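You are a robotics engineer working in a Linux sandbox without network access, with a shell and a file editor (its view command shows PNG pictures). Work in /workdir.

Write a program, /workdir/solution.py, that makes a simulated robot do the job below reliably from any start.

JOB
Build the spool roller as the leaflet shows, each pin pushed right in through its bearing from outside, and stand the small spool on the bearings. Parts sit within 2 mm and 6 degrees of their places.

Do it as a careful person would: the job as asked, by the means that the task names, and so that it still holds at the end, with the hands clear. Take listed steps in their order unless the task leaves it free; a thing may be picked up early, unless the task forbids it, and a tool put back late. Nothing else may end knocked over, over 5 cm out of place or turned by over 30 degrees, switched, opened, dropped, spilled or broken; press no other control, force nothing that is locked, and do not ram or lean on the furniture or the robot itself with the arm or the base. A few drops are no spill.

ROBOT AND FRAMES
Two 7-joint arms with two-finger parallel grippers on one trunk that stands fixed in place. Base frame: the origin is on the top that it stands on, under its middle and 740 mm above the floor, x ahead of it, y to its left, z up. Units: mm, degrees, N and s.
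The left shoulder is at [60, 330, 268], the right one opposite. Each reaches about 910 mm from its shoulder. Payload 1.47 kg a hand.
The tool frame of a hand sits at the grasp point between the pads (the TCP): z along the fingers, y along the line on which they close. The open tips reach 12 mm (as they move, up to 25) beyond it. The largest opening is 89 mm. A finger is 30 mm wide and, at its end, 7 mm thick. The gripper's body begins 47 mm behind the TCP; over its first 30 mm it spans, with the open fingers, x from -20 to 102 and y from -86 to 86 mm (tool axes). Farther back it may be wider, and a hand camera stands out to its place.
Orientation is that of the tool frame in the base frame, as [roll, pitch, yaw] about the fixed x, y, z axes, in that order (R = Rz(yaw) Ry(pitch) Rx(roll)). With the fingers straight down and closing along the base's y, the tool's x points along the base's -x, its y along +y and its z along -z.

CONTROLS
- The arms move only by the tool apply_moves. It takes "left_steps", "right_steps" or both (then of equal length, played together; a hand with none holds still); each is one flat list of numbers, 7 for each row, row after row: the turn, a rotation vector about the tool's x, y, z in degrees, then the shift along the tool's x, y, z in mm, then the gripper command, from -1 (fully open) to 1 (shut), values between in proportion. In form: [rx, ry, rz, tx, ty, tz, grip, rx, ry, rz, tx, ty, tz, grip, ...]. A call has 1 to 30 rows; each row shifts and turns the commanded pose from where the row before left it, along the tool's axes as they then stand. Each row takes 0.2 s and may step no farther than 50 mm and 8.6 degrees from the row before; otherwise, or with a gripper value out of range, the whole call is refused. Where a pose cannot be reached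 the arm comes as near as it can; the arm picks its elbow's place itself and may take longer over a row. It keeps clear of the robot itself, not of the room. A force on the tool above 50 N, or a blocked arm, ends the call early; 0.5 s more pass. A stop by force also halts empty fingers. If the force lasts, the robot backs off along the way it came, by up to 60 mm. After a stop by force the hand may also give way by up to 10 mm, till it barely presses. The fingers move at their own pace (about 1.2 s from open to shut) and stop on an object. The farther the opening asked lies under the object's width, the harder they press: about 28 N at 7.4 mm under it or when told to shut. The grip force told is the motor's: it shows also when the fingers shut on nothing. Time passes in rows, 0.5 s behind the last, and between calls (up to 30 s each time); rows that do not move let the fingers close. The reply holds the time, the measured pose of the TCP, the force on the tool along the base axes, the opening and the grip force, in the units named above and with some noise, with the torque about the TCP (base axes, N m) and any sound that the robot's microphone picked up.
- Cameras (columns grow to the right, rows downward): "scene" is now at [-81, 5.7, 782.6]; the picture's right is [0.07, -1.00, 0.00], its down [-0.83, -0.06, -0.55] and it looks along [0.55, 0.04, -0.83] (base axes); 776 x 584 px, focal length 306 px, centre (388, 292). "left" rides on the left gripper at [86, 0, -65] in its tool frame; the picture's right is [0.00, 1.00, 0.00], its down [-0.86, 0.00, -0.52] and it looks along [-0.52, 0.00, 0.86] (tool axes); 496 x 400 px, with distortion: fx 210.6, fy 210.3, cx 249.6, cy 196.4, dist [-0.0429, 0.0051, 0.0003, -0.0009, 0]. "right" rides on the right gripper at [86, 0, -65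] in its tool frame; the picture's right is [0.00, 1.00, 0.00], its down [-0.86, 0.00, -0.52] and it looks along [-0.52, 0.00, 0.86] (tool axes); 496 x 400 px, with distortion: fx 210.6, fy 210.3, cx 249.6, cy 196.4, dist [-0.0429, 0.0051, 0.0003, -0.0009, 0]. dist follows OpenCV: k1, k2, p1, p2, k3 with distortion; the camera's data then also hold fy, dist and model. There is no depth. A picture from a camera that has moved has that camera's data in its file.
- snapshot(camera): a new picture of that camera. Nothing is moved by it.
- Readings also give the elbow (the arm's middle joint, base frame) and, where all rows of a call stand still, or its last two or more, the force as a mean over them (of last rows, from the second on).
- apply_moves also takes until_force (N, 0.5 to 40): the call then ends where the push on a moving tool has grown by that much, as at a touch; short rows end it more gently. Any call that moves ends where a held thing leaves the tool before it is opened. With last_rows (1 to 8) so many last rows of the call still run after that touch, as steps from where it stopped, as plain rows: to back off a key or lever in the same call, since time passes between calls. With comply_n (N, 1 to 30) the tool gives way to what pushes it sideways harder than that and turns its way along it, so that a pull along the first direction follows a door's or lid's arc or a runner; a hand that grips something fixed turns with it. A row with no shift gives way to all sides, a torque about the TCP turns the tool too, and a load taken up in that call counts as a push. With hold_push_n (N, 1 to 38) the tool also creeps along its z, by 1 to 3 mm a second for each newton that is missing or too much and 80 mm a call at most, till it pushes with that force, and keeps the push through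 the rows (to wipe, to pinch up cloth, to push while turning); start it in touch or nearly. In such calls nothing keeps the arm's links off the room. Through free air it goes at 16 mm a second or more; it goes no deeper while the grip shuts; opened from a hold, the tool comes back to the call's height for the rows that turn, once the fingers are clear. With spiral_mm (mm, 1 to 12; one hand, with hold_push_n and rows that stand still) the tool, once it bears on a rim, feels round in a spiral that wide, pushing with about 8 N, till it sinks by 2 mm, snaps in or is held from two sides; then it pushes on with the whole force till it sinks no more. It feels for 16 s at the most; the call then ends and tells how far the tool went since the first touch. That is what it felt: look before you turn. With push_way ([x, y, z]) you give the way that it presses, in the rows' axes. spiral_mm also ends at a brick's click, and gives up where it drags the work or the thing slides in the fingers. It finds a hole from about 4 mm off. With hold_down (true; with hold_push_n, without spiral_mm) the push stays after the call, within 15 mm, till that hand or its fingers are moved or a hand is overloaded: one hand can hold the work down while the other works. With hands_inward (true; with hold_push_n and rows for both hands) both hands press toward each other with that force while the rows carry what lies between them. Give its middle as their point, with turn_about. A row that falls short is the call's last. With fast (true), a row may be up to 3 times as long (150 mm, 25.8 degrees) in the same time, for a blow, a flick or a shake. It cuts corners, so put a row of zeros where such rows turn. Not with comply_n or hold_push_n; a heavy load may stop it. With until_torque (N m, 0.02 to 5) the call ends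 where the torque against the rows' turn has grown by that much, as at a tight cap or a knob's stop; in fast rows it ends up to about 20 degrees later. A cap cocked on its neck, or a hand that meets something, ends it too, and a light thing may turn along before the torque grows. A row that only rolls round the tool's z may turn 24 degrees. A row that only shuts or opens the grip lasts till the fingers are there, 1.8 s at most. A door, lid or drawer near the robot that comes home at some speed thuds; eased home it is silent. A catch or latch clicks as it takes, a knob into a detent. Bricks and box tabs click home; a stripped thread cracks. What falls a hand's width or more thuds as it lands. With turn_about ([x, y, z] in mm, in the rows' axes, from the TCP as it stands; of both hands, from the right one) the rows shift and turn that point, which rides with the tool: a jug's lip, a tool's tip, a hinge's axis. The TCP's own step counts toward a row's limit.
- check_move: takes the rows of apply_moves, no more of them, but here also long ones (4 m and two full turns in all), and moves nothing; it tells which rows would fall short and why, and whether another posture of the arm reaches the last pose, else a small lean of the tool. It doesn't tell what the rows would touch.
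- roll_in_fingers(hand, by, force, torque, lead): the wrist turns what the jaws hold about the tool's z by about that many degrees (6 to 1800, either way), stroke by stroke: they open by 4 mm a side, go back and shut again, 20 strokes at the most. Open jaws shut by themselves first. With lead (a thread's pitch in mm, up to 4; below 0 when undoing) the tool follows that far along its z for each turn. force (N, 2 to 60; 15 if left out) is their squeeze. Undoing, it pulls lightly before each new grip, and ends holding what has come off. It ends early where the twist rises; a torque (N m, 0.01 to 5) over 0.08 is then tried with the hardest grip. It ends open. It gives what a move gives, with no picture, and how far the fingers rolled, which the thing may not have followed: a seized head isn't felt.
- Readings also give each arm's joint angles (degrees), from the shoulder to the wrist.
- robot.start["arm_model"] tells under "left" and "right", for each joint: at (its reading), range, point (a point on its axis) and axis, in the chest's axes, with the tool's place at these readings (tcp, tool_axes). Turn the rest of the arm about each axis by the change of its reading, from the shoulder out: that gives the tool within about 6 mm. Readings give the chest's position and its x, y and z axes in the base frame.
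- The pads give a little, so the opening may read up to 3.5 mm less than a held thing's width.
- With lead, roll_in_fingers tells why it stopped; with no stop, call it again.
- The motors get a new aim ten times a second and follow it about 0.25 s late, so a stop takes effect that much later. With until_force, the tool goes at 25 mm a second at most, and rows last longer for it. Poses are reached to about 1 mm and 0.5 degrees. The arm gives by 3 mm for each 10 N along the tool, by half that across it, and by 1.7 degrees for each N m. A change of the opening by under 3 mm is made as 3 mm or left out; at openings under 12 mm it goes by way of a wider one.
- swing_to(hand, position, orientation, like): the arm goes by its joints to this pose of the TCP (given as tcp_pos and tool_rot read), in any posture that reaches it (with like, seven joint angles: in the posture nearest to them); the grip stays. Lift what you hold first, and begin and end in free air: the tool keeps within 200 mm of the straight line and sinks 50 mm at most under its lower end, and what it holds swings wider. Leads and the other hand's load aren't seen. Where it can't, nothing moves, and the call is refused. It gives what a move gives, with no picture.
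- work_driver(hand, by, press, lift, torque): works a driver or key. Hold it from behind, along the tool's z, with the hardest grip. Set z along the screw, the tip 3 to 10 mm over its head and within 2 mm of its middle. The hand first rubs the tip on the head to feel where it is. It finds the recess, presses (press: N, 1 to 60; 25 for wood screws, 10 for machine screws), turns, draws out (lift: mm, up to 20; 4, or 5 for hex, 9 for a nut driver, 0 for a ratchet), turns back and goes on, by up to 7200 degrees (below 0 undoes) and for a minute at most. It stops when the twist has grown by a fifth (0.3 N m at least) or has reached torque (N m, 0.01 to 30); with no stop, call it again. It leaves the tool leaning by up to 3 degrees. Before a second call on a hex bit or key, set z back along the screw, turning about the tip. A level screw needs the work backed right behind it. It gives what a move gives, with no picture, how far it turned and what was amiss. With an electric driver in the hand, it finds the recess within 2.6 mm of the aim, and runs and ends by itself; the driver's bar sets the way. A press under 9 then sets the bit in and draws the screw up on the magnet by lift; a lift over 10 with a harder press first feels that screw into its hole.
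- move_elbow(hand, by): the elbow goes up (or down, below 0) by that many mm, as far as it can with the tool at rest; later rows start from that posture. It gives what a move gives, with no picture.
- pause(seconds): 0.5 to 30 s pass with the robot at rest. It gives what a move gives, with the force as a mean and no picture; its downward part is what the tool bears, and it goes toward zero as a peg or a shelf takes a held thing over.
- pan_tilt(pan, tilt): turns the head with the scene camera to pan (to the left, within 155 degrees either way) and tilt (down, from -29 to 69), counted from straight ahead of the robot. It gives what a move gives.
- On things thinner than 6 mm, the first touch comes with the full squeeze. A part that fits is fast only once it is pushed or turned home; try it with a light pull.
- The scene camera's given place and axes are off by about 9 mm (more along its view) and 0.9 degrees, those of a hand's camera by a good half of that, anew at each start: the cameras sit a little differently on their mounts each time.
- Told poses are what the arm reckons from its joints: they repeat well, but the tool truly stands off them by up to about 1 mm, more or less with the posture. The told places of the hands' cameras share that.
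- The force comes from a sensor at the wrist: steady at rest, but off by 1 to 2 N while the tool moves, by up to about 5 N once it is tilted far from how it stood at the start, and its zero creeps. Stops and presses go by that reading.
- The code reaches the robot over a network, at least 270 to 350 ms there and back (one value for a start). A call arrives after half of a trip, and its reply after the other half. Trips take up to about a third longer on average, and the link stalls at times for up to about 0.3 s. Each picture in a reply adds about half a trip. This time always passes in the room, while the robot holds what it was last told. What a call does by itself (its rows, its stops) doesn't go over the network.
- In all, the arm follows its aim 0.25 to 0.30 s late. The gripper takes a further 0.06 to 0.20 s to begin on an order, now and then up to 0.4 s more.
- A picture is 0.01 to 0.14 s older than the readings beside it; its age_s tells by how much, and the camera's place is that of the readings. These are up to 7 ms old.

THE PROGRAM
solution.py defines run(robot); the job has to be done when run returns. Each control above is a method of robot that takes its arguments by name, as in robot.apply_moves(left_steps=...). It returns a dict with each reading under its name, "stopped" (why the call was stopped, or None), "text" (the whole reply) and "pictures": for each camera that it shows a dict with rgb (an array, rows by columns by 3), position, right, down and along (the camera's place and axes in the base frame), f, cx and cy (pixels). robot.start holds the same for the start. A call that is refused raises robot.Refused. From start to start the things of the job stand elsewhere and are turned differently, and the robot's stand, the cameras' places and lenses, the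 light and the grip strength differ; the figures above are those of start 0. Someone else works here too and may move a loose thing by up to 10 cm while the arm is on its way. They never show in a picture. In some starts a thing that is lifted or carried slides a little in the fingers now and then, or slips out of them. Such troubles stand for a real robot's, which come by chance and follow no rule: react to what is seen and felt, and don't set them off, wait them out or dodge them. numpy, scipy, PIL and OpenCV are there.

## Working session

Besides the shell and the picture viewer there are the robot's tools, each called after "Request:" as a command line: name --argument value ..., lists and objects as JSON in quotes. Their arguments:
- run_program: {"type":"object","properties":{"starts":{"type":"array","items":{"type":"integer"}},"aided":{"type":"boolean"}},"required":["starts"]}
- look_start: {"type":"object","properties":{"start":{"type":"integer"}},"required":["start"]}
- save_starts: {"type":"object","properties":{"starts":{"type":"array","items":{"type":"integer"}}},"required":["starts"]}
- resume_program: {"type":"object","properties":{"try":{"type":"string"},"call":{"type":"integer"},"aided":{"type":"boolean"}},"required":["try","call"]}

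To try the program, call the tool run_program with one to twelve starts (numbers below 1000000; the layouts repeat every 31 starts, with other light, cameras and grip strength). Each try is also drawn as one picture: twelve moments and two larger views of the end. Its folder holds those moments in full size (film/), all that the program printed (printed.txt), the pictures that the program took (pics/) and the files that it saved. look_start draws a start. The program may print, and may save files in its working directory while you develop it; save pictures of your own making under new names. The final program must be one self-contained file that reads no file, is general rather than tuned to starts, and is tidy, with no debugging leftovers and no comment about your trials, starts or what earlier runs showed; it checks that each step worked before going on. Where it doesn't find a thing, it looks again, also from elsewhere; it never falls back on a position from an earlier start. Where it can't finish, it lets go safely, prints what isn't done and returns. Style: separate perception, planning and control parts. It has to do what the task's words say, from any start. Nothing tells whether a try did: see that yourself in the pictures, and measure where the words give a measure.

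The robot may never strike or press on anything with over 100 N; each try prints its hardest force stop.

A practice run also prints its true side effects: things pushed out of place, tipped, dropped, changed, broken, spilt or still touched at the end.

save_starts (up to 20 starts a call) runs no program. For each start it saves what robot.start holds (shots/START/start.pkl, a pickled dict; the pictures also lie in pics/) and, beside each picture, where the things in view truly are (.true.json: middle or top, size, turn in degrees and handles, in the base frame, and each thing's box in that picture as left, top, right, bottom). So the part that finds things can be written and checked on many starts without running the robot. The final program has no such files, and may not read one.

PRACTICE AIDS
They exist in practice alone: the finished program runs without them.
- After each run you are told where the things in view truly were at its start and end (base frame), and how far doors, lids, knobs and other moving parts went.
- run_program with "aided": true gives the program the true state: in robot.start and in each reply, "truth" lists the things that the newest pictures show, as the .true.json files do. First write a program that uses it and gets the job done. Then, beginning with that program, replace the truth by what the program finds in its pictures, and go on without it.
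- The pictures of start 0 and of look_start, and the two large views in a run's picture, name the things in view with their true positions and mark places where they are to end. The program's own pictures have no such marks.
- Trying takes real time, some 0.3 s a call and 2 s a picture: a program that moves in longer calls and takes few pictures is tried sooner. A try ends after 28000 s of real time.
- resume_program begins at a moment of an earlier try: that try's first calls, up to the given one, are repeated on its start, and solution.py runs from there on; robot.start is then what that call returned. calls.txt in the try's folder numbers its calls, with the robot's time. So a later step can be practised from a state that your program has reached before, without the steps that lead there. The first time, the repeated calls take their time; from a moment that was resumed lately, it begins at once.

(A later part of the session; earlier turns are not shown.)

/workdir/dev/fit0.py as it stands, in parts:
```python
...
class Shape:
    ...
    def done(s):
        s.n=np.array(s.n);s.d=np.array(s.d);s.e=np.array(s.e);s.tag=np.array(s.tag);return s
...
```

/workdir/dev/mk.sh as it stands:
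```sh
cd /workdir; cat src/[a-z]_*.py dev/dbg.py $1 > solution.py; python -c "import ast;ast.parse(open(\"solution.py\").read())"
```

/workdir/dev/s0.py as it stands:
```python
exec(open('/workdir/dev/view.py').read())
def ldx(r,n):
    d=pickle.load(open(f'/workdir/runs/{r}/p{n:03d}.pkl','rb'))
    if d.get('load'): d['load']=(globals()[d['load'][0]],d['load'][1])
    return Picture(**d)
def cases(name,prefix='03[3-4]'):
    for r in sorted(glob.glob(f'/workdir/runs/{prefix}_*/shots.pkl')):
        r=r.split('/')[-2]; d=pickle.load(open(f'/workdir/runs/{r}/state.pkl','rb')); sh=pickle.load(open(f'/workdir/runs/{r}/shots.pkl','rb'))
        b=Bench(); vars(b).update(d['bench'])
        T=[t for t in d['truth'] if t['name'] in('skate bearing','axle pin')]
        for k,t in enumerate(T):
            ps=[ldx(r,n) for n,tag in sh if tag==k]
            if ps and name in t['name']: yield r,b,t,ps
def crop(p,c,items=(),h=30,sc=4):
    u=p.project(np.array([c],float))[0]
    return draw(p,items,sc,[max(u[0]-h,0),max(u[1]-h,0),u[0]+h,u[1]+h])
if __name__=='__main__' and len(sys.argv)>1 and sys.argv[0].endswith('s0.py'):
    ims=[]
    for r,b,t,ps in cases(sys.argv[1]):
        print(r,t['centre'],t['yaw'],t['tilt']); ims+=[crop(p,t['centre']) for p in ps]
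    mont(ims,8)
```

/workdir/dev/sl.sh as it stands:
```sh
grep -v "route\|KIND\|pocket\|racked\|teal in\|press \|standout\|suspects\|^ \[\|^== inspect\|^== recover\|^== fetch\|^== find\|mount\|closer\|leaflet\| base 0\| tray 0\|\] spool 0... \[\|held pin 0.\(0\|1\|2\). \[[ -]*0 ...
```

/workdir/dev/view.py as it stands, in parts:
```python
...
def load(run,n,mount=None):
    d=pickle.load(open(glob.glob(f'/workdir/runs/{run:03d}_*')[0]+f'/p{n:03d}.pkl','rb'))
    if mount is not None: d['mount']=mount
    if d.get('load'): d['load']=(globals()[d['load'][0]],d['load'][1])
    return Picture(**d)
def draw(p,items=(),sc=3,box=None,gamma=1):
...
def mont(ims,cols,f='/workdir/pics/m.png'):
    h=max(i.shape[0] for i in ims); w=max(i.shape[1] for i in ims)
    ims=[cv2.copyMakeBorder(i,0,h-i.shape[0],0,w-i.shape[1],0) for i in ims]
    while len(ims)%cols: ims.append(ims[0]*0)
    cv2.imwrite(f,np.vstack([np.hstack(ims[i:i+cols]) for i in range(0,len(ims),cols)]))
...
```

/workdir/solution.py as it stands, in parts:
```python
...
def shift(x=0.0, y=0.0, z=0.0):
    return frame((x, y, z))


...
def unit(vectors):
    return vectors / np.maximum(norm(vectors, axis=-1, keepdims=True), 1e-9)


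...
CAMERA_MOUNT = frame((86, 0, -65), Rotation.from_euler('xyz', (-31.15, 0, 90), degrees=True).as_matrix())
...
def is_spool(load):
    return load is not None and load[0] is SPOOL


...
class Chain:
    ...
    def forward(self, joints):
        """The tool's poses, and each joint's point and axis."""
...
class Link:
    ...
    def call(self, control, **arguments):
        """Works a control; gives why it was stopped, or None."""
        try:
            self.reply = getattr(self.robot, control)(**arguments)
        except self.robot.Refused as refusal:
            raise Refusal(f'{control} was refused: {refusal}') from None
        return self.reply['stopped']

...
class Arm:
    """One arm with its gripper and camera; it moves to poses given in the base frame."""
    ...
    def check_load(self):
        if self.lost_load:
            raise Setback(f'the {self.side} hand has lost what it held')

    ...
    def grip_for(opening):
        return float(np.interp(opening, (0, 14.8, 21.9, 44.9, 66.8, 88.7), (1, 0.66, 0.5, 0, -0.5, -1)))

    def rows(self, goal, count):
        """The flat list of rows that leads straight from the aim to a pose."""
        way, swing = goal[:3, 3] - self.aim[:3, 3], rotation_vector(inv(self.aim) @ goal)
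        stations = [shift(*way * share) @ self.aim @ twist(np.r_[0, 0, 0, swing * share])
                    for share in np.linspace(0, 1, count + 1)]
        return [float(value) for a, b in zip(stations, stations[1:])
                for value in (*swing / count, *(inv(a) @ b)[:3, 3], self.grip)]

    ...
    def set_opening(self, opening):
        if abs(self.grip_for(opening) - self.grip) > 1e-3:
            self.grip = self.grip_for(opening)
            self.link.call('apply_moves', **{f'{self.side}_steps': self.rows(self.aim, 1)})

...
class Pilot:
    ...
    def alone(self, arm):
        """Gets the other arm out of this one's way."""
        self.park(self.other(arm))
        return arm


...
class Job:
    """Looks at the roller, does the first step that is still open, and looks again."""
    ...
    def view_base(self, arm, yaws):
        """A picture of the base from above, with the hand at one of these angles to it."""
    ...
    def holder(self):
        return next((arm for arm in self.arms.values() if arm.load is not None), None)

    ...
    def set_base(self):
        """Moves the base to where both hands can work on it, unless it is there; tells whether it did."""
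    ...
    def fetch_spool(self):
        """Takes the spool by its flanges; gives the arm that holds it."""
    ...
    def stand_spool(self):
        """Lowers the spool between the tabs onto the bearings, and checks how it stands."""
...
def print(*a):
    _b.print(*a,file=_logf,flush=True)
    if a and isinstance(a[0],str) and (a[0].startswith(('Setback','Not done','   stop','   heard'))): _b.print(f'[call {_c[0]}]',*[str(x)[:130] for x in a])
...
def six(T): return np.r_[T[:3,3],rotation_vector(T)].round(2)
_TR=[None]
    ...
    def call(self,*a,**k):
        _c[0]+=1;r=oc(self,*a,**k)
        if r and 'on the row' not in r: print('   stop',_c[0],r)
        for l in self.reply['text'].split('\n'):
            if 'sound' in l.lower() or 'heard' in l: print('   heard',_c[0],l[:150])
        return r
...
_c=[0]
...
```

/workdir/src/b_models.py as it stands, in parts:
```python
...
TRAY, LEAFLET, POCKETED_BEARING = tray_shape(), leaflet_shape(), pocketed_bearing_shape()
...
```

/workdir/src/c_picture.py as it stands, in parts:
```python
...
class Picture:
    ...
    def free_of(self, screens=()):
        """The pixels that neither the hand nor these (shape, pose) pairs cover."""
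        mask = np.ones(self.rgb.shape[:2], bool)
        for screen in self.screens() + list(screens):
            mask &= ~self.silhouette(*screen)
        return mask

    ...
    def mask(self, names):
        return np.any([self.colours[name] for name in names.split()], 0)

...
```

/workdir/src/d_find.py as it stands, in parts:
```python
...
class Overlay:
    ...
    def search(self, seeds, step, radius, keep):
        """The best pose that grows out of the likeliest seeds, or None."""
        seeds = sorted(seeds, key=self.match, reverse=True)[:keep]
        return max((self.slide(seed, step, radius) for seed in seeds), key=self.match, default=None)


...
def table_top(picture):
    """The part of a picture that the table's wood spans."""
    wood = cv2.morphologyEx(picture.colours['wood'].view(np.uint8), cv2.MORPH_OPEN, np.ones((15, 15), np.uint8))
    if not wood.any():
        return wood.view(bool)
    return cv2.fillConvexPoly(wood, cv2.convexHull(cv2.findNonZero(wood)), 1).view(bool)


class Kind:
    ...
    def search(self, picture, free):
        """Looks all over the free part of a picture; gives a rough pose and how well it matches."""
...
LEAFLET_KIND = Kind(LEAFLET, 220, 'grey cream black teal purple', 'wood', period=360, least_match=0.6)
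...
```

```bash
cd /workdir; diff -rq src bak/src_048; grep -n "def raise_spool\|def measure_fallen_spool\|def hub_holds\|'dusky'" src/*; python - <<'E'
exec(open('/workdir/dev/s0.py').read().split("if __name__")[0])
for r,n in (('048_start2',1),('047_start2',21)):
    d=pickle.load(open(f'/workdir/runs/{r}/p{n:03d}.pkl','rb')); print(r,six(inv(CAMERA_MOUNT)@d['mount']))
E
cat > dev/inj2.py <<'E'

# practice only: skips the assembly and lets the spool go once during its carry
def _spool_test():
    old_swing=Arm.swing; done=[]
    def swing(self,goal,joints):
        if is_spool(self.load) and not done:
            done.append(1)
            rng=np.random.default_rng(int(abs(goal[0,3])*100))
            q=self.joints+(joints-self.joints)*rng.uniform(0.1,1.0)
            T=J[0].planner.chains[self.side].forward(q[None])[0][0]
            old_swing(self,T,q)
            way=unit(goal[:3,3]-T[:3,3]+1e-3); self.grip=self.grip_for(60)
            self.link.call('apply_moves',**{f'{self.side}_steps':self.rows(shift(*way*90)@self.aim,4)})
            print('Setback injected spool drop',T[:3,3].round())
            self.set_opening(0); self.check_load()
        return old_swing(self,goal,joints)
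    Arm.swing=swing
    def inspect(self):
        if not J:
            self.view_base(self.pilot.alone(self.arms['right']),(0,180)); J.append(self); self.set_base()
        self.built=True
        self.fetch_spool() if not self.holder() else None
        self.stand_spool()
    Job.inspect=inspect
    old_stand=Job.stand_spool
    def stand(self):
        if done:
            if not self.holder(): self.fetch_spool()
            print('Setback none: spool is held again'); self.done=True
        else: old_stand(self)
    Job.stand_spool=stand
    old_m=measure_fallen_spool
    def m(pictures,rough):
        r=old_m(pictures,rough); print('      truth',[(t['centre'],t['yaw'],t['tilt']) for t in (_TR[0] or []) if t['name']=='small spool']); return r
    globals()['measure_fallen_spool']=m
    old=Job.raise_spool
    def rs(self): print('== raise_spool t',self.link.reply['time_s'],'call',_c[0]); old(self)
    Job.raise_spool=rs
J=[]
_spool_test()
E
sh dev/mk.sh dev/inj2.py; tail -5 solution.py
```

```text
Files src/b_models.py and bak/src_048/b_models.py differ
Files src/c_picture.py and bak/src_048/c_picture.py differ
Files src/d_find.py and bak/src_048/d_find.py differ
Files src/e_plan.py and bak/src_048/e_plan.py differ
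Files src/g_job.py and bak/src_048/g_job.py differ
src/c_picture.py:104:                'dusky': (light < 0.62) & (yellowness < 0.2) & (redness > -0.25),
src/d_find.py:138:def measure_fallen_spool(pictures, rough):
src/e_plan.py:238:def hub_holds(pose):
src/g_job.py:551:    def raise_spool(self):
048_start2 [ 0. -0.  0. -0. -0. -0.]
047_start2 [ 2.9  -0.12  0.27  0.16 -0.09 -0.26]
    old=Job.raise_spool
    def rs(self): print('== raise_spool t',self.link.reply['time_s'],'call',_c[0]); old(self)
    Job.raise_spool=rs
J=[]
_spool_test()
```

Request:
run_program --starts '[2,5,9]' --aided true

```text
start 2: the program ran to its end; ended at 322 s after 164 calls; force stops 0; side effects: none; picture: runs/049_start2/film.png
truly, at the start (base frame, mm): roller base middle [499.0, 46.0, 22.0], turned 98.0 degrees; skate bearing middle [424.0, -319.0, 21.0], turned 100.0 degrees; axle pin middle [517.0, -302.0, 11.0], turned 100.0 degrees; skate bearing middle [414.0, -264.0, 21.0], turned 100.0 degrees; axle pin middle [507.0, -247.0, 11.0], turned 100.0 degrees; skate bearing middle [404.0, -209.0, 21.0], turned 100.0 degrees; axle pin middle [487.0, -194.0, 11.0], turned 100.0 degrees; skate bearing middle [394.0, -154.0, 21.0], turned 100.0 degrees; axle pin middle [477.0, -138.0, 11.0], turned 100.0 degrees; small spool middle [452.0, 358.0, 76.0], turned 89.0 degrees; roller parts tray middle [458.0, -227.0, 9.0], turned 100.0 degrees; leaflet middle [203.0, 36.0, 133.0], turned 95.0 degrees; small spool tray middle [452.0, 358.0, 8.0], turned 89.0 degrees
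truly, at the end (base frame, mm): roller base middle [499.0, 45.0, 22.0], turned -180.0 degrees; skate bearing middle [424.0, -319.0, 21.0], turned 100.0 degrees; axle pin middle [517.0, -302.0, 11.0], turned 100.0 degrees; skate bearing middle [414.0, -264.0, 21.0], turned 100.0 degrees; axle pin middle [507.0, -247.0, 11.0], turned 100.0 degrees; skate bearing middle [404.0, -209.0, 21.0], turned 100.0 degrees; axle pin middle [487.0, -194.0, 11.0], turned 100.0 degrees; skate bearing middle [394.0, -154.0, 21.0], turned 100.0 degrees; axle pin middle [477.0, -139.0, 11.0], turned 100.0 degrees; small spool middle [349.0, 1.0, 70.0], turned 141.0 degrees; small spool tray middle [455.0, 359.0, 8.0], turned 89.0 degrees; roller parts tray middle [458.0, -228.0, 9.0], turned 100.0 degrees
[call 69]    heard 69 heard: thud
[call 69] Setback injected spool drop [499. 195. 233.]
[call 70] Setback: the left hand has lost what it held.
[call 97]    stop 97 stopped in row 2 (left hand): the arm was blocked (upper arm on something outside); the commanded pose is now the measured one
[call 97] Setback: the left hand did not get there: stopped in row 2 (left hand): the arm was blocked (upper arm on something outside); the 
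[call 127] Setback: the left arm finds no way to where it is needed.
[call 153] Setback none: spool is held again

start 5: the program ran to its end; ended at 214 s after 104 calls; force stops 0; side effects: none; picture: runs/049_start5/film.png
truly, at the start (base frame, mm): roller base middle [472.0, -70.0, 22.0], turned 87.0 degrees; skate bearing middle [400.0, -406.0, 21.0], turned 90.0 degrees; axle pin middle [495.0, -405.0, 11.0], turned 90.0 degrees; skate bearing middle [399.0, -350.0, 21.0], turned 90.0 degrees; axle pin middle [494.0, -349.0, 11.0], turned 90.0 degrees; skate bearing middle [399.0, -294.0, 21.0], turned 90.0 degrees; axle pin middle [484.0, -294.0, 11.0], turned 90.0 degrees; skate bearing middle [398.0, -238.0, 21.0], turned 90.0 degrees; axle pin middle [483.0, -238.0, 11.0], turned 90.0 degrees; small spool middle [474.0, 215.0, 76.0], turned 54.0 degrees; roller parts tray middle [449.0, -322.0, 9.0], turned 90.0 degrees; leaflet middle [181.0, -31.0, 133.0], turned 90.0 degrees; small spool tray middle [474.0, 215.0, 8.0], turned 54.0 degrees
truly, at the end (base frame, mm): roller base middle [471.0, -70.0, 22.0], turned 45.0 degrees; skate bearing middle [400.0, -406.0, 21.0], turned 90.0 degrees; axle pin middle [495.0, -405.0, 11.0], turned 90.0 degrees; skate bearing middle [399.0, -350.0, 21.0], turned 90.0 degrees; axle pin middle [494.0, -349.0, 11.0], turned 90.0 degrees; skate bearing middle [399.0, -294.0, 21.0], turned 90.0 degrees; axle pin middle [484.0, -294.0, 11.0], turned 90.0 degrees; skate bearing middle [398.0, -238.0, 21.0], turned 90.0 degrees; axle pin middle [483.0, -238.0, 11.0], turned 90.0 degrees; small spool middle [586.0, 78.0, 70.0], turned -92.0 degrees; small spool tray middle [475.0, 215.0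, 8.0], turned 54.0 degrees; roller parts tray middle [449.0, -322.0, 9.0], turned 90.0 degrees
[call 58]    heard 58 heard: thud
[call 58] Setback injected spool drop [427.  46. 229.]
[call 59] Setback: the left hand has lost what it held.
[call 94] Setback none: spool is held again

start 9: the program ran to its end; ended at 197 s after 96 calls; force stops 0; side effects: none; picture: runs/049_start9/film.png
truly, at the start (base frame, mm): roller base middle [411.0, 70.0, 22.0], turned 68.0 degrees; skate bearing middle [144.0, -151.0, 21.0], turned 38.0 degrees; axle pin middle [203.0, -226.0, 11.0], turned 38.0 degrees; skate bearing middle [188.0, -117.0, 21.0], turned 38.0 degrees; axle pin middle [247.0, -192.0, 11.0], turned 38.0 degrees; skate bearing middle [232.0, -82.0, 21.0], turned 38.0 degrees; axle pin middle [284.0, -149.0, 11.0], turned 38.0 degrees; skate bearing middle [276.0, -48.0, 21.0], turned 38.0 degrees; axle pin middle [329.0, -115.0, 11.0], turned 38.0 degrees; small spool middle [661.0, 231.0, 76.0], turned 35.0 degrees; leaflet middle [274.0, 238.0, 133.0], turned 78.0 degrees; roller parts tray middle [241.0, -139.0, 9.0], turned 38.0 degrees; small spool tray middle [661.0, 231.0, 8.0], turned 35.0 degrees
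truly, at the end (base frame, mm): roller base middle [471.0, 20.0, 22.0], turned 0.0 degrees; skate bearing middle [144.0, -151.0, 21.0], turned 38.0 degrees; axle pin middle [203.0, -226.0, 11.0], turned 38.0 degrees; skate bearing middle [188.0, -117.0, 21.0], turned 38.0 degrees; axle pin middle [247.0, -192.0, 11.0], turned 38.0 degrees; skate bearing middle [232.0, -82.0, 21.0], turned 38.0 degrees; axle pin middle [284.0, -149.0, 11.0], turned 38.0 degrees; skate bearing middle [276.0, -48.0, 21.0], turned 38.0 degrees; axle pin middle [329.0, -115.0, 11.0], turned 38.0 degrees; small spool middle [659.0, 39.0, 70.0], turned 45.0 degrees; leaflet middle [274.0, 238.0, 133.0], turned 78.0 degrees; small spool tray middle [668.0, 229.0, 8.0], turned 35.0 degrees
[call 52]    heard 52 heard: thud
[call 52] Setback injected spool drop [642. 212. 232.]
[call 53] Setback: the left hand has lost what it held.
[call 87] Setback none: spool is held again
```

```bash
cd /workdir; for s in 2 5 9; do echo ---- $s; sed -n '/injected/,$p' runs/049_start$s/log.txt | sed 's/  */ /g' | cut -c1-190; done; sed -n 92,100p runs/049_start2/calls.txt | cut -c1-250
```

```text
---- 2
Setback injected spool drop [499. 195. 233.]
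Setback: the left hand has lost what it held.
== recover [] t 135.4 call 70
== survey [] t 139.9 call 72
 [p15] route left [440. 380. 340. 180. 0. 0.] [ -7.5 -18.49 0. 117.27 0. 81.22 -7.49] [0 0]
 [p16] spool 0.82 [327. 261.88 23. 89.87 5.62 5.62]
== fetch_spool [] t 145.7 call 76
== raise_spool t 145.7 call 76
 [p16] route left [325.42 236.62 190. 147.45 103.24 0. ] [ 19.4 -36.45 0.01 155.41 0.01 61.04 89.42] [0 0]
 [p17] route left [ 345.94 293. 190. 103.24 -147.45 -0. ] [ 7.39 -34.69 -0. 154.32 0. 60.37 -102.6 ] [0 0]
 [p18] fallen 0.99 [329.55 265.63 28.64] [-0.08 0. 1. ] [0.99 0.99 0.99 0.99 0.99 0.99 0.99 0.99]
 truth [([330.0, 266.0, 29.0], -89.0, 175)]
 [p18] BASE_KIND 0.82 0.94 [ 500.88 44.18 -0.42 0.1 0.05 -179.8 ]
 [p18] BASE_KIND 0.65 0.63 [ 457.2 49.19 -0.02 0.01 -0. -178.64]
 [p18] holds 72 42.68 left [ 0. 19. 45. 90. 0. 0.] 49.00 False 0.00 57.00
 [p18] route left [324.4 220.79 107.56 179.64 2.96 7.54] [ 22.82 -28.99 0.67 166.86 -2.44 37.7 27.19] [0 0]
 [p18] grasp [-0.11 -0.01 -0.24 0.25 -0. 0.1 ] 47.60 [ 0.7 -0.3 0.1]
== put_down [] t 175.4 call 88
 [p18] route left [305.03 120.57 175. 0. 127.28 127.28] [ 32.94 48.13 38.56 97.44 -40.33 138.38 -91.47] [40 40]
 [p18] route left [305.03 120.57 175. 0. 127.28 127.28] [ 47.12 42.02 20.53 99.09 -36.5 131.42 -100.88] [ 0 40]
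 [p18] route left [305.03 120.57 175. 0. 127.28 127.28] [ 63.64 39.69 0.79 100.46 -32.21 125.47 -109.52] [ 0 40]
 [p18] route left [305.03 120.57 175. 0. 127.28 127.28] [ 21.69 58.45 55.05 95.21 -43.55 147.16 -79.76] [ 0 40]
 stop 97 stopped in row 2 (left hand): the arm was blocked (upper arm on something outside); the commanded pose is now the measured one
Setback: the left hand did not get there: stopped in row 2 (left hand): the arm was blocked (upper arm on something outside); the commanded pose is now the measured one.
== recover [] t 188.1 call 97
== fetch_spool [] t 191.5 call 98
 [p18] route left [305. 140. 217. 0. 180. 0.] [ 37.8 -31.28 0.01 147.5 0.01 63.77 -142.19] [90 40]
 [p19] SPOOL_KIND 0.28 0.55 [283.76 176.43 70.46 -0.02 -0.03 143.3 ]
== survey [['spool']] t 199.9 call 104
 [p19] route left [440. 380. 340. 180. 0. 0.] [ -7.5 -18.49 0. 117.27 0. 81.22 -7.49] [0 0]
 [p20] spool 0.82 [322.75 198. 23. 89.03 -15.45 -15.45]
== raise_spool t 207.7 call 108
 [p20] route left [361.43 200.93 190. 0. 180. 0. ] [ 23.19 -25.47 0.01 147.9 0.01 57.57 -156.8 ] [0 0]
 [p21] route left [308.45 220.22 190. 169.14 -61.56 -0. ] [ 23.85 -38.92 -0.01 156.87 -0.01 62.04 -16.15] [0 0]
 [p22] fallen 0.93 [326.32 203.61 23.08] [-0.01 0. 1. ] [0.93 0.92 0.92 0.93 0.92 0.92 0.3 0.25]
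 truth [([327.0, 204.0, 23.0], 146.0, 180)]
 [p22] BASE_KIND 0.74 0.91 [ 501. 44.77 -1.2 -0.18 0.01 -179.76]
 [p22] BASE_KIND 0.00 0.00 [ 501. 44.77 0. -0. -0. -179.76]
 [p22] BASE_KIND 0.28 0.51 [193.01 172.21 1.53 -0.01 -0.06 100.09]
 [p22] holds 102 42.97 left [ 0. 19. 45. 90. 0. 0.] 49.00 False 0.00 57.00
 [p22] route left [348.75 242.41 102.18 47.56 173.18 0.03] [ 16.9 -20.99 0.03 160.86 -0.03 39.73 166.25] [0 0]
 [p22] grasp [ 0.26 -0.3 0.07 0.13 -0.01 0.09] 48.00 [-0.2 0.7 1.9]
== put_down [] t 238.9 call 120
 [p22] route left [606.77 188.68 175. 84.92 35.18 35.18] [ 23.41 20.84 -26.27 137.78 133.54 80.26 -66.9 ] [40 40]
 [p22] route left [606.77 188.68 175. 84.92 35.18 35.18] [ -4.14 18.99 1.55 136.83 129.61 73.63 -71.94] [ 0 40]
 [p22] route left [606.77 188.68 175. 84.92 35.18 35.18] [ 43.18 26.4 -46.09 138.73 138.08 86.54 -61.44] [ 0 40]
 [p22] route left [620.32 194.03 175. 90. 0. 0. ] [ 21.99 55.61 -47.04 95.83 107.85 124.27 -48.28] [ 0 40]
 [p22] route left [600.97 175.32 175. 69.28 69.28 69.28] [ 9.47 15.3 15.85 143.4 -153.89 71.95 -103.19] [40 40]
Setback: the left arm finds no way to where it is needed.
== recover [] t 243.5 call 127
== survey [] t 246.7 call 128
 [p22] route left [440. 380. 340. 180. 0. 0.] [ -7.5 -18.49 0. 117.27 0. 81.22 -7.49] [0 0]
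 [p23] leaflet 0.00 None
 [p23] base 0.88 [492.66 38.12 0. 0. 0. 0. ]
 [p24] leaflet 0.79 [ 159.96 -454.33 0. 0. 0. 128.95]
== put_down [] t 259.7 call 135
 [p24] route left [340.32 -15.97 175. 90. 0. 0. ] [ 26.05 8.86 -5. 153.17 110.38 84.3 -72.89] [ 0 40]
== fetch_spool [] t 273.2 call 140
 [p24] route left [340. -35. 217. 180. 0. 0.] [ 52.36 -1.1 0.14 120.08 0.01 61.03 52.51] [90 40]
 [p25] SPOOL_KIND 0.90 0.83 [347.49 1.76 70.15 0.31 -0.1 -38.78]
 [p25] route left [ 347.33 1.55 217.15 -169.51 59.66 -0.16] [ 49.05 -5.49 -0.09 124.89 -0.37 60.66 10.37] [0 0]
 [p26] SPOOL_KIND 0.77 0.85 [346.98 2.08 69.25 -0.08 0.03 -38.62]
 [p26] grasp [ 1.4 0.34 -0.04 -0.32 0.1 0.08] 46.00 [-0.3 -0.2 0.1]
Setback none: spool is held again
== recover [] t 299.6 call 153
== put_down [] t 302.5 call 154
 [p26] route left [347.9 1. 176.3 169.44 -59.51 -0.06] [ 48.08 -2.72 0.55 129.01 0.5 53.54 9.64] [40 40]
 [p26] route left [440. 380. 340. 180. 0. 0.] [ -7.5 -18.49 0. 117.27 0. 81.22 -7.49] [40 0]
== recover [] t 318.7 call 163
---- 5
Setback injected spool drop [427. 46. 229.]
Setback: the left hand has lost what it held.
== recover [] t 116.6 call 59
== survey [] t 121.1 call 61
 [p12] route left [440. 380. 340. 180. 0. 0.] [ -7.51 -18.45 0. 117.27 -0. 81.18 -7.51] [0 0]
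 [p13] spool 0.80 [329. 111. 23. 88.85 -16.86 -16.86]
== fetch_spool [] t 127.0 call 65
== raise_spool t 127.0 call 65
 [p13] route right [333.87 72.19 190. 147.45 103.24 0. ] [ 55.78 5.44 -0.06 116.96 0.01 57.61 -14.28] [0 0]
 [p14] route right [ 333.87 128.57 190. 147.45 -103.24 -0. ] [ 59.15 14.14 -0.01 105.61 0. 60.25 129.13] [0 0]
 [p15] fallen 0.61 [344.12 98.6 23.6 ] [0.01 0.02 1. ] [0.61 0.6 0.6 0.61 0.6 0.61 0.61 0.61]
 truth [([344.0, 98.0, 23.0], 60.0, 0)]
 [p15] BASE_KIND 0.82 0.97 [471.35 -70.95 -0.14 0.03 -0.12 45.13]
 [p15] BASE_KIND 0.00 0.00 [471.35 -70.95 0. 0. 0. 45.13]
 [p15] holds 96 42.91 right [ 0. 19. 45. 90. 0. 0.] 49.00 False 0.00 57.00
 [p15] route right [ 358.53 143.24 101.48 -28.25 -177.64 2.19] [ 57.68 26.09 0.24 103.45 -0.7 51.8 -103.61] [0 0]
 [p15] grasp [-0.14 -0.08 0. 0.01 -0.09 0.03] 47.90 [-0.4 -0.5 1.5]
== put_down [] t 156.3 call 77
 [p15] route right [566. 69.85 175. 69.28 69.28 69.28] [ 32.12 34.16 24.96 117.08 -128.12 81.41 57.06] [90 40]
 [p15] route right [566. 69.85 175. 69.28 69.28 69.28] [ 50.09 31.73 5. 116.1 -122.28 73.76 61.61] [ 0 40]
 [p15] route right [585. 70. 217. 127.28 127.28 0. ] [ 37.31 41.42 -0.03 59.6 0.02 78.99 -52.72] [150 0]
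 [p16] SPOOL_KIND 0.72 0.87 [585.42 76.55 69.52 -0.11 -0.08 88.21]
 [p16] grasp [-0.17 0.18 -0.18 0.22 0.02 0.21] 45.80 [ 0.4 -0.3 0. ]
Setback none: spool is held again
== recover [] t 193.5 call 94
== put_down [] t 196.4 call 95
 [p16] route right [ 585.5 76.4 176.7 -129.43 -124.99 0.11] [ 37.73 43.06 -0.08 63.42 0.12 73.6 -50.37] [ 0 40]
 [p16] route right [ 540. -460. 340. 180. 0. 0.] [ 51.41 11.07 -73.54 93.94 10.68 83.02 -23.16] [40 0]
== recover [] t 210.9 call 103
---- 9
Setback injected spool drop [642. 212. 232.]
Setback: the left hand has lost what it held.
== recover [] t 103.3 call 53
== survey [] t 108.1 call 55
 [p10] route left [440. 380. 340. 180. 0. 0.] [ -7.48 -18.44 -0.02 117.25 -0.01 81.18 -7.51] [0 0]
 [p11] spool 0.82 [621.62 328.25 23. 90. 0.94 0.94]
== fetch_spool [] t 113.2 call 59
== raise_spool t 113.2 call 59
 [p11] route left [615.92 314.98 190. 147.45 103.24 0. ] [ 1.53 18.26 0. 99.87 -0.01 61.87 71.53] [0 0]
 [p12] route left [ 636.44 371.37 190. 103.24 -147.45 -0. ] [ -4.13 22.48 0.02 93.77 -0.02 63.74 -114.1 ] [0 0]
 [p13] fallen 0.97 [626.07 347.67 28.87] [-0.05 0.07 1. ] [0.97 0.97 0.97 0.97 0.96 0.96 0.97 0.97]
 truth [([626.0, 347.0, 29.0], 15.0, 5)]
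 [p13] BASE_KIND 0.96 0.51 [471.29 21.11 -0.04 -0. -0.01 -0.48]
 [p13] BASE_KIND 0.00 0.00 [471.29 21.11 0. 0. 0. -0.48]
 [p13] holds 72 42.68 left [ 0. 19. 45. 90. 0. 0.] 49.00 False 0.00 57.00
 [p13] route left [617.02 308.47 110.4 175.89 -10.35 4.49] [ 2.87 22.45 -2.06 108.48 6.42 46.49 -10.07] [0 0]
 [p13] grasp [ 0.1 0.18 -0.28 0.08 -0.03 0.06] 48.00 [-1. 0. 0.1]
== put_down [] t 141.8 call 71
 [p13] route left [641.42 48.77 175. 84.92 35.18 35.18] [ 29.62 26.48 -12.99 125.12 150.54 66.94 -71.07] [90 40]
 [p13] route left [655. 35. 217. 166.3 68.88 0. ] [26.36 42.72 -0.01 57.4 -0. 79.87 71.35] [90 0]
 [p14] SPOOL_KIND 0.79 0.88 [659.4 38.63 69.86 -0.19 -0.06 44.83]
 [p14] grasp [-0.04 -0.1 -0.34 0.09 0.02 0.13] 46.10 [-0.8 0. 0.2]
Setback none: spool is held again
== recover [] t 178.2 call 87
== put_down [] t 181.0 call 88
 [p14] route left [659.2 38.8 177.2 166.39 68.41 0.06] [25.91 43.36 -0.04 62.86 0.06 73.69 70.57] [40 40]
 [p14] route left [440. 380. 340. 180. 0. 0.] [ -7.48 -18.44 -0.02 117.25 -0.01 81.18 -7.51] [0 0]
== recover [] t 193.7 call 95
92 185.6 s apply_moves
93 186.9 s apply_moves
94 188.1 s apply_moves
95 191.5 s pause
96 193.1 s apply_moves
97 195.8 s swing_to
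98 197.1 s apply_moves
99 198.5 s apply_moves
100 199.9 s pause
```

View /workdir/runs/049_start2/film.png

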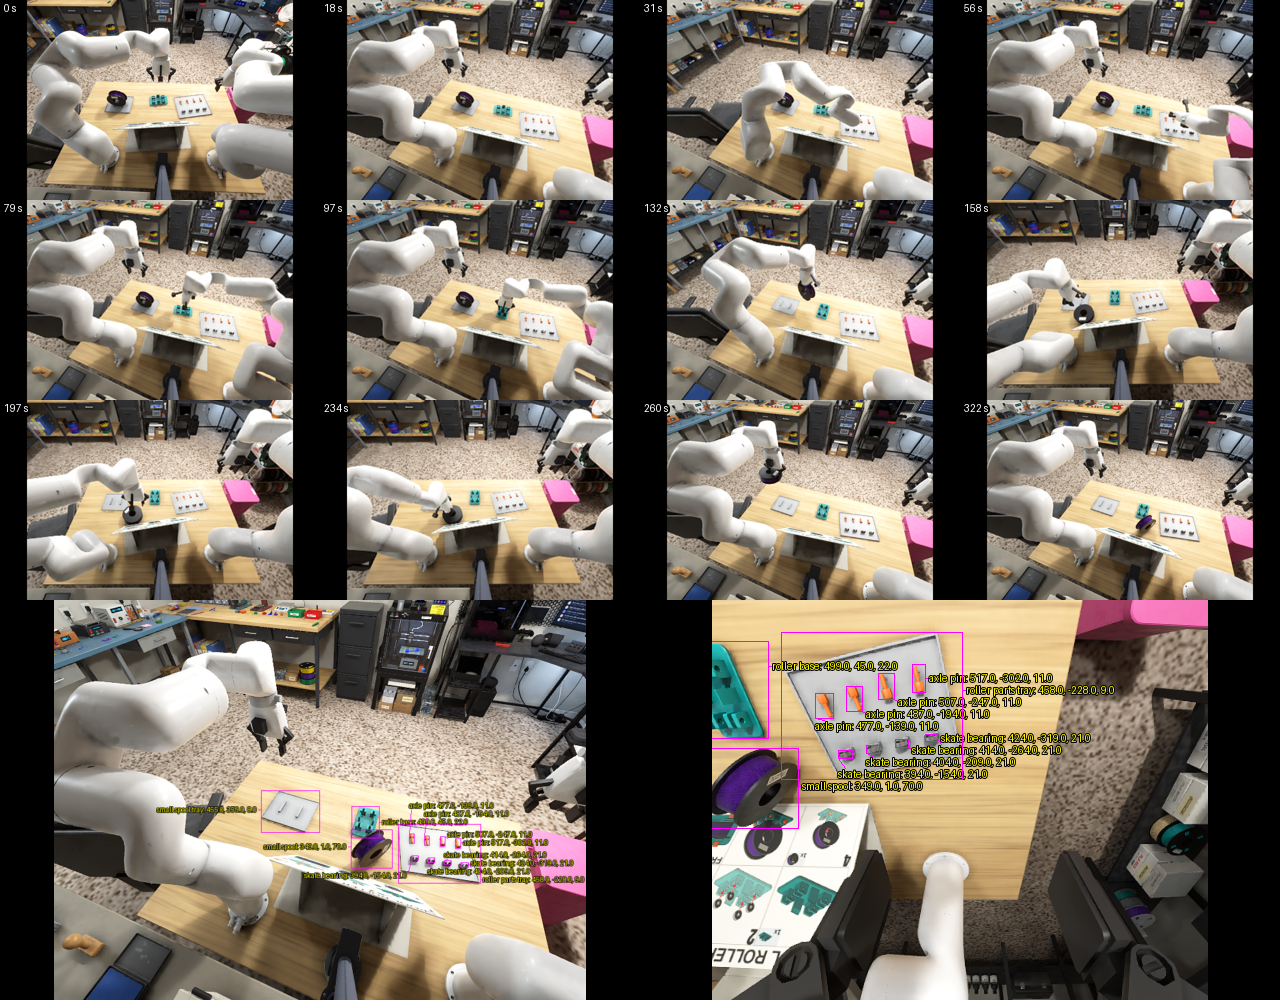

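```bash
cd /workdir; head -14 runs/049_start2/log.txt | sed 's/  */ /g' | cut -c1-150; for r in runs/04[1-9]_*; do echo "$r $(grep '\] leaflet' $r/log.txt | head -4 | sed 's/  */ /g; s/ 0\. 0\. 0\.//; s/leaflet//' | tr -d '\n')  TRUE $(grep -o 'leaflet middle \[[^]]*\], turned [-0-9.]*' $r/*.txt 2>/dev/null | head -1)"; done | cut -c1-220
```

```text
 [p1] leaflet 0.62 [217.71 27.38 0. 0. 0. 89.55]
== survey [] t 0.0 call 0
 [p1] route left [440. 380. 340. 180. 0. 0.] [ -7.5 -18.49 0. 117.27 0. 81.22 -7.49] [0 0]
 [p1] route right [ 440. -380. 340. 180. 0. 0.] [ -7.52 -18.46 0.03 117.23 0.01 81.23 -7.51] [0 0]
 [p2] leaflet 0.58 [183.33 26.92 0. 0. 0. 89.55]
 [p2] base 0.88 [491.88 42.19 0. 0. 0. 102.1 ]
 [p2] spool 0.70 [438.5 346.62 75.5 0. 0. 83.29]
 [p2] tray 0.91 [ 458.12 -232.5 0. 0. 0. 102.08]
 [p3] leaflet 0.79 [ 159.96 -454.33 0. 0. 0. 129.55]
 [p3] route left [451.96 -80. 130. 151.23 -40.52 62.64] [ 48.83 14.58 -6.03 124.32 -109.81 8.58 120.35] [0 0]
 [p4] mount 0.86 [ 0.16 2.89 0.56 0.19 0.23 -0.22]
 [p4] route left [ 460. -100. 130. 166.3 -0. 68.88] [ 41.78 20.46 15.33 117.28 -76.64 41.95 115.47] [0 0]
 [p5] mount 0.86 [ 0.16 2.89 0.56 0.19 0.23 -0.22]
 [p5] mount 0.86 [ 0.14 2.98 0.52 0.28 0.15 -0.07]
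runs/041_start135  [p1]  0.57 [284.62 -74.37 44.48] [p2]  0.58 [286.92 -74.83 43.58] [p3]  0.60 [284.62 -78.96 43.29]  TRUE 
runs/041_start32  [p1]  0.94 [225.04 277.17 42.69] [p2]  0.93 [229.62 279.46 42.69]  TRUE 
runs/041_start33  [p1]  0.88 [208.54 26.92 94.32] [p2]  0.89 [203.5 22.33 95.23]  TRUE 
runs/041_start34  [p1]  0.88 [217.71 27.38 91.05] [p2]  0.88 [217.25 25.08 91.34]  TRUE 
runs/041_start37  [p1]  0.92 [240.62 256.08 46.87] [p2]  0.93 [241.08 253.79 46.27]  TRUE 
runs/041_start38  [p1]  0.81 [194.79 48. 90.74] [p2]  0.79 [199.37 43.42 90.15]  TRUE 
runs/041_start39  [p1]  0.89 [206.25 21.88 91.34] [p2]  0.86 [201.67 20.04 91.64]  TRUE 
runs/041_start41  [p1]  0.91 [250.25 265.71 48.06] [p2]  0.89 [247.96 265.71 48.06]  TRUE 
runs/041_start43  [p1]  0.96 [245.67 235.92 50.15] [p2]  0.84 [243.38 235.46 50.15]  TRUE 
runs/041_start44  [p1]  0.94 [182.88 -51. 93.13] [p2]  0.94 [183.33 -51.46 93.13]  TRUE 
runs/041_start45  [p1]  0.82 [227.33 226.75 52.24] [p2]  0.89 [226.88 228.58 52.24]  TRUE 
runs/041_start90  [p1]  0.86 [240.62 63.58 88.95] [p2]  0.86 [241.08 64.04 88.95]  TRUE 
runs/043_start0  [p1]  0.88 [225.04 282.21 51.05] [p2]  0.81 [222.29 277.17 51.05]  TRUE 
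runs/043_start2  [p1]  0.62 [217.71 27.38 89.55] [p2]  0.77 [201.67 29.67 95.52]  TRUE 
runs/044_start1  [p1]  0.90 [254.83 249.67 44.18] [p2]  0.84 [257.12 249.67 43.58]  TRUE 
runs/044_start10  [p1]  0.93 [261.25 258.38 47.76] [p2]  0.89 [261.25 260.67 47.76]  TRUE 
runs/044_start12  [p1]  0.90 [241.08 265.71 51.64] [p2]  0.92 [238.33 262.96 52.24]  TRUE 
runs/044_start13  [p1]  0.80 [208.54 -28.54 94.32] [p2]  0.80 [208.54 -28.54 94.63]  TRUE 
runs/044_start2  [p1]  0.62 [217.71 27.38 89.55] [p2]  0.77 [201.67 29.67 95.82]  TRUE 
runs/044_start3  [p1]  0.89 [217.25 22.33 90.74] [p2]  0.89 [220. 19.58 90.45]  TRUE 
runs/044_start4  [p1]  0.84 [198.92 13.17 83.89] [p2]  0.84 [199.38 13.63 84.18]  TRUE 
runs/044_start5  [p1]  0.85 [173.71 -17.08 89.55] [p2]  0.86 [170.96 -18.92 89.55]  TRUE 
runs/044_start6  [p1]  0.85 [227.33 244.62 45.08] [p2]  0.93 [227.33 244.62 45.08]  TRUE 
runs/044_start7  [p1]  0.85 [217.25 50.29 88.66] [p2]  0.84 [220. 52.58 89.26]  TRUE 
runs/044_start8  [p1]  0.93 [182.87 13.17 91.34] [p2]  0.92 [181.04 15.46 91.34]  TRUE 
runs/044_start9  [p1]  0.79 [271.33 219.42 79.1 ] [p2]  0.75 [271.33 221.71 79.1 ]  TRUE 
runs/045_start4   TRUE 
runs/046_start0  [p1]  0.88 [225.04 282.21 51.05] [p2]  0.82 [222.29 277.17 50.74]  TRUE 
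runs/046_start2  [p1]  0.62 [217.71 27.38 89.55] [p2]  0.77 [201.67 29.67 95.82]  TRUE 
runs/046_start3  [p1]  0.89 [217.25 22.33 90.74] [p2]  0.89 [220. 20.04 90.45]  TRUE 
runs/046_start5  [p1]  0.85 [173.71 -17.08 89.55] [p2]  0.86 [171.42 -18.92 89.55]  TRUE 
runs/046_start6  [p1]  0.85 [227.33 244.62 45.08] [p2]  0.93 [227.33 244.62 45.08]  TRUE 
runs/046_start9  [p1]  0.79 [271.33 219.42 79.1 ] [p2]  0.75 [270.88 223.54 79.4 ]  TRUE 
runs/047_start2  [p1]  0.62 [217.71 27.38 89.55] [p2]  0.57 [178.75 26.92 88.36] [p3]  0.79 [ 159.96 -454.33 129.56] [p25]  0.57 [183.33 29.21 89.85]  TRUE 
runs/047_start5  [p1]  0.85 [173.71 -17.08 89.55] [p2]  0.86 [171.42 -18.92 89.55]  TRUE 
runs/047_start9  [p1]  0.79 [271.33 219.42 79.1 ] [p2]  0.75 [270.88 223.54 79.4 ] [p16]  0.77 [271.33 221.71 79.4 ] [p17]  0.77 [271.33 221.71 79.4 ]  TRUE 
runs/048_start2   TRUE 
runs/049_start2  [p1]  0.62 [217.71 27.38 89.55] [p2]  0.58 [183.33 26.92 89.55] [p3]  0.79 [ 159.96 -454.33 129.55] [p23]  0.00 None  TRUE 
runs/049_start5  [p1]  0.85 [173.71 -17.08 89.55] [p2]  0.86 [171.42 -18.92 89.55]  TRUE 
runs/049_start9  [p1]  0.79 [271.33 219.42 79.1 ] [p2]  0.75 [270.88 221.25 79.4 ]  TRUE grep: runs/045_start4/log.txt: No such file or directory
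```

```bash
cd /workdir; cat > dev/t50.py <<'E'
exec(open('/workdir/dev/s0.py').read().split("if __name__")[0])
def masks(p):
    m=np.zeros_like(p.rgb)
    for k,c in (('wood',(0,90,130)),('grey',(130,130,130)),('cream',(170,220,220)),('black',(255,60,60)),('teal',(160,160,0)),('purple',(255,0,255)),('orange',(0,120,255))): m[p.mask(k)]=c
    cs,_=cv2.findContours(table_top(p).astype(np.uint8),0,1); cv2.drawContours(m,cs,-1,(0,255,0),1)
    return m
if __name__=='__main__' and sys.argv[0].endswith('t50.py'):
  ims=[]
  for r,n in (('049_start2',2),('049_start2',3),('046_start2',2)):
    p=ldx(r,n); pose,m=LEAFLET_KIND.search(p,p.free_of()); print(r,n,m,six(pose))
    ims+=[draw(p,[(LEAFLET,pose)],1,[0,0,776,584]),masks(p)]
  mont(ims,2)
E
python dev/t50.py
```

```text
049_start2 2 0.5759189177264221 [183.33  26.92   0.     0.     0.    89.55]
049_start2 3 0.7910436660088948 [ 159.96 -454.33    0.      0.      0.    129.55]
046_start2 2 0.7708950907972236 [201.67  29.67   0.     0.     0.    95.82]
```

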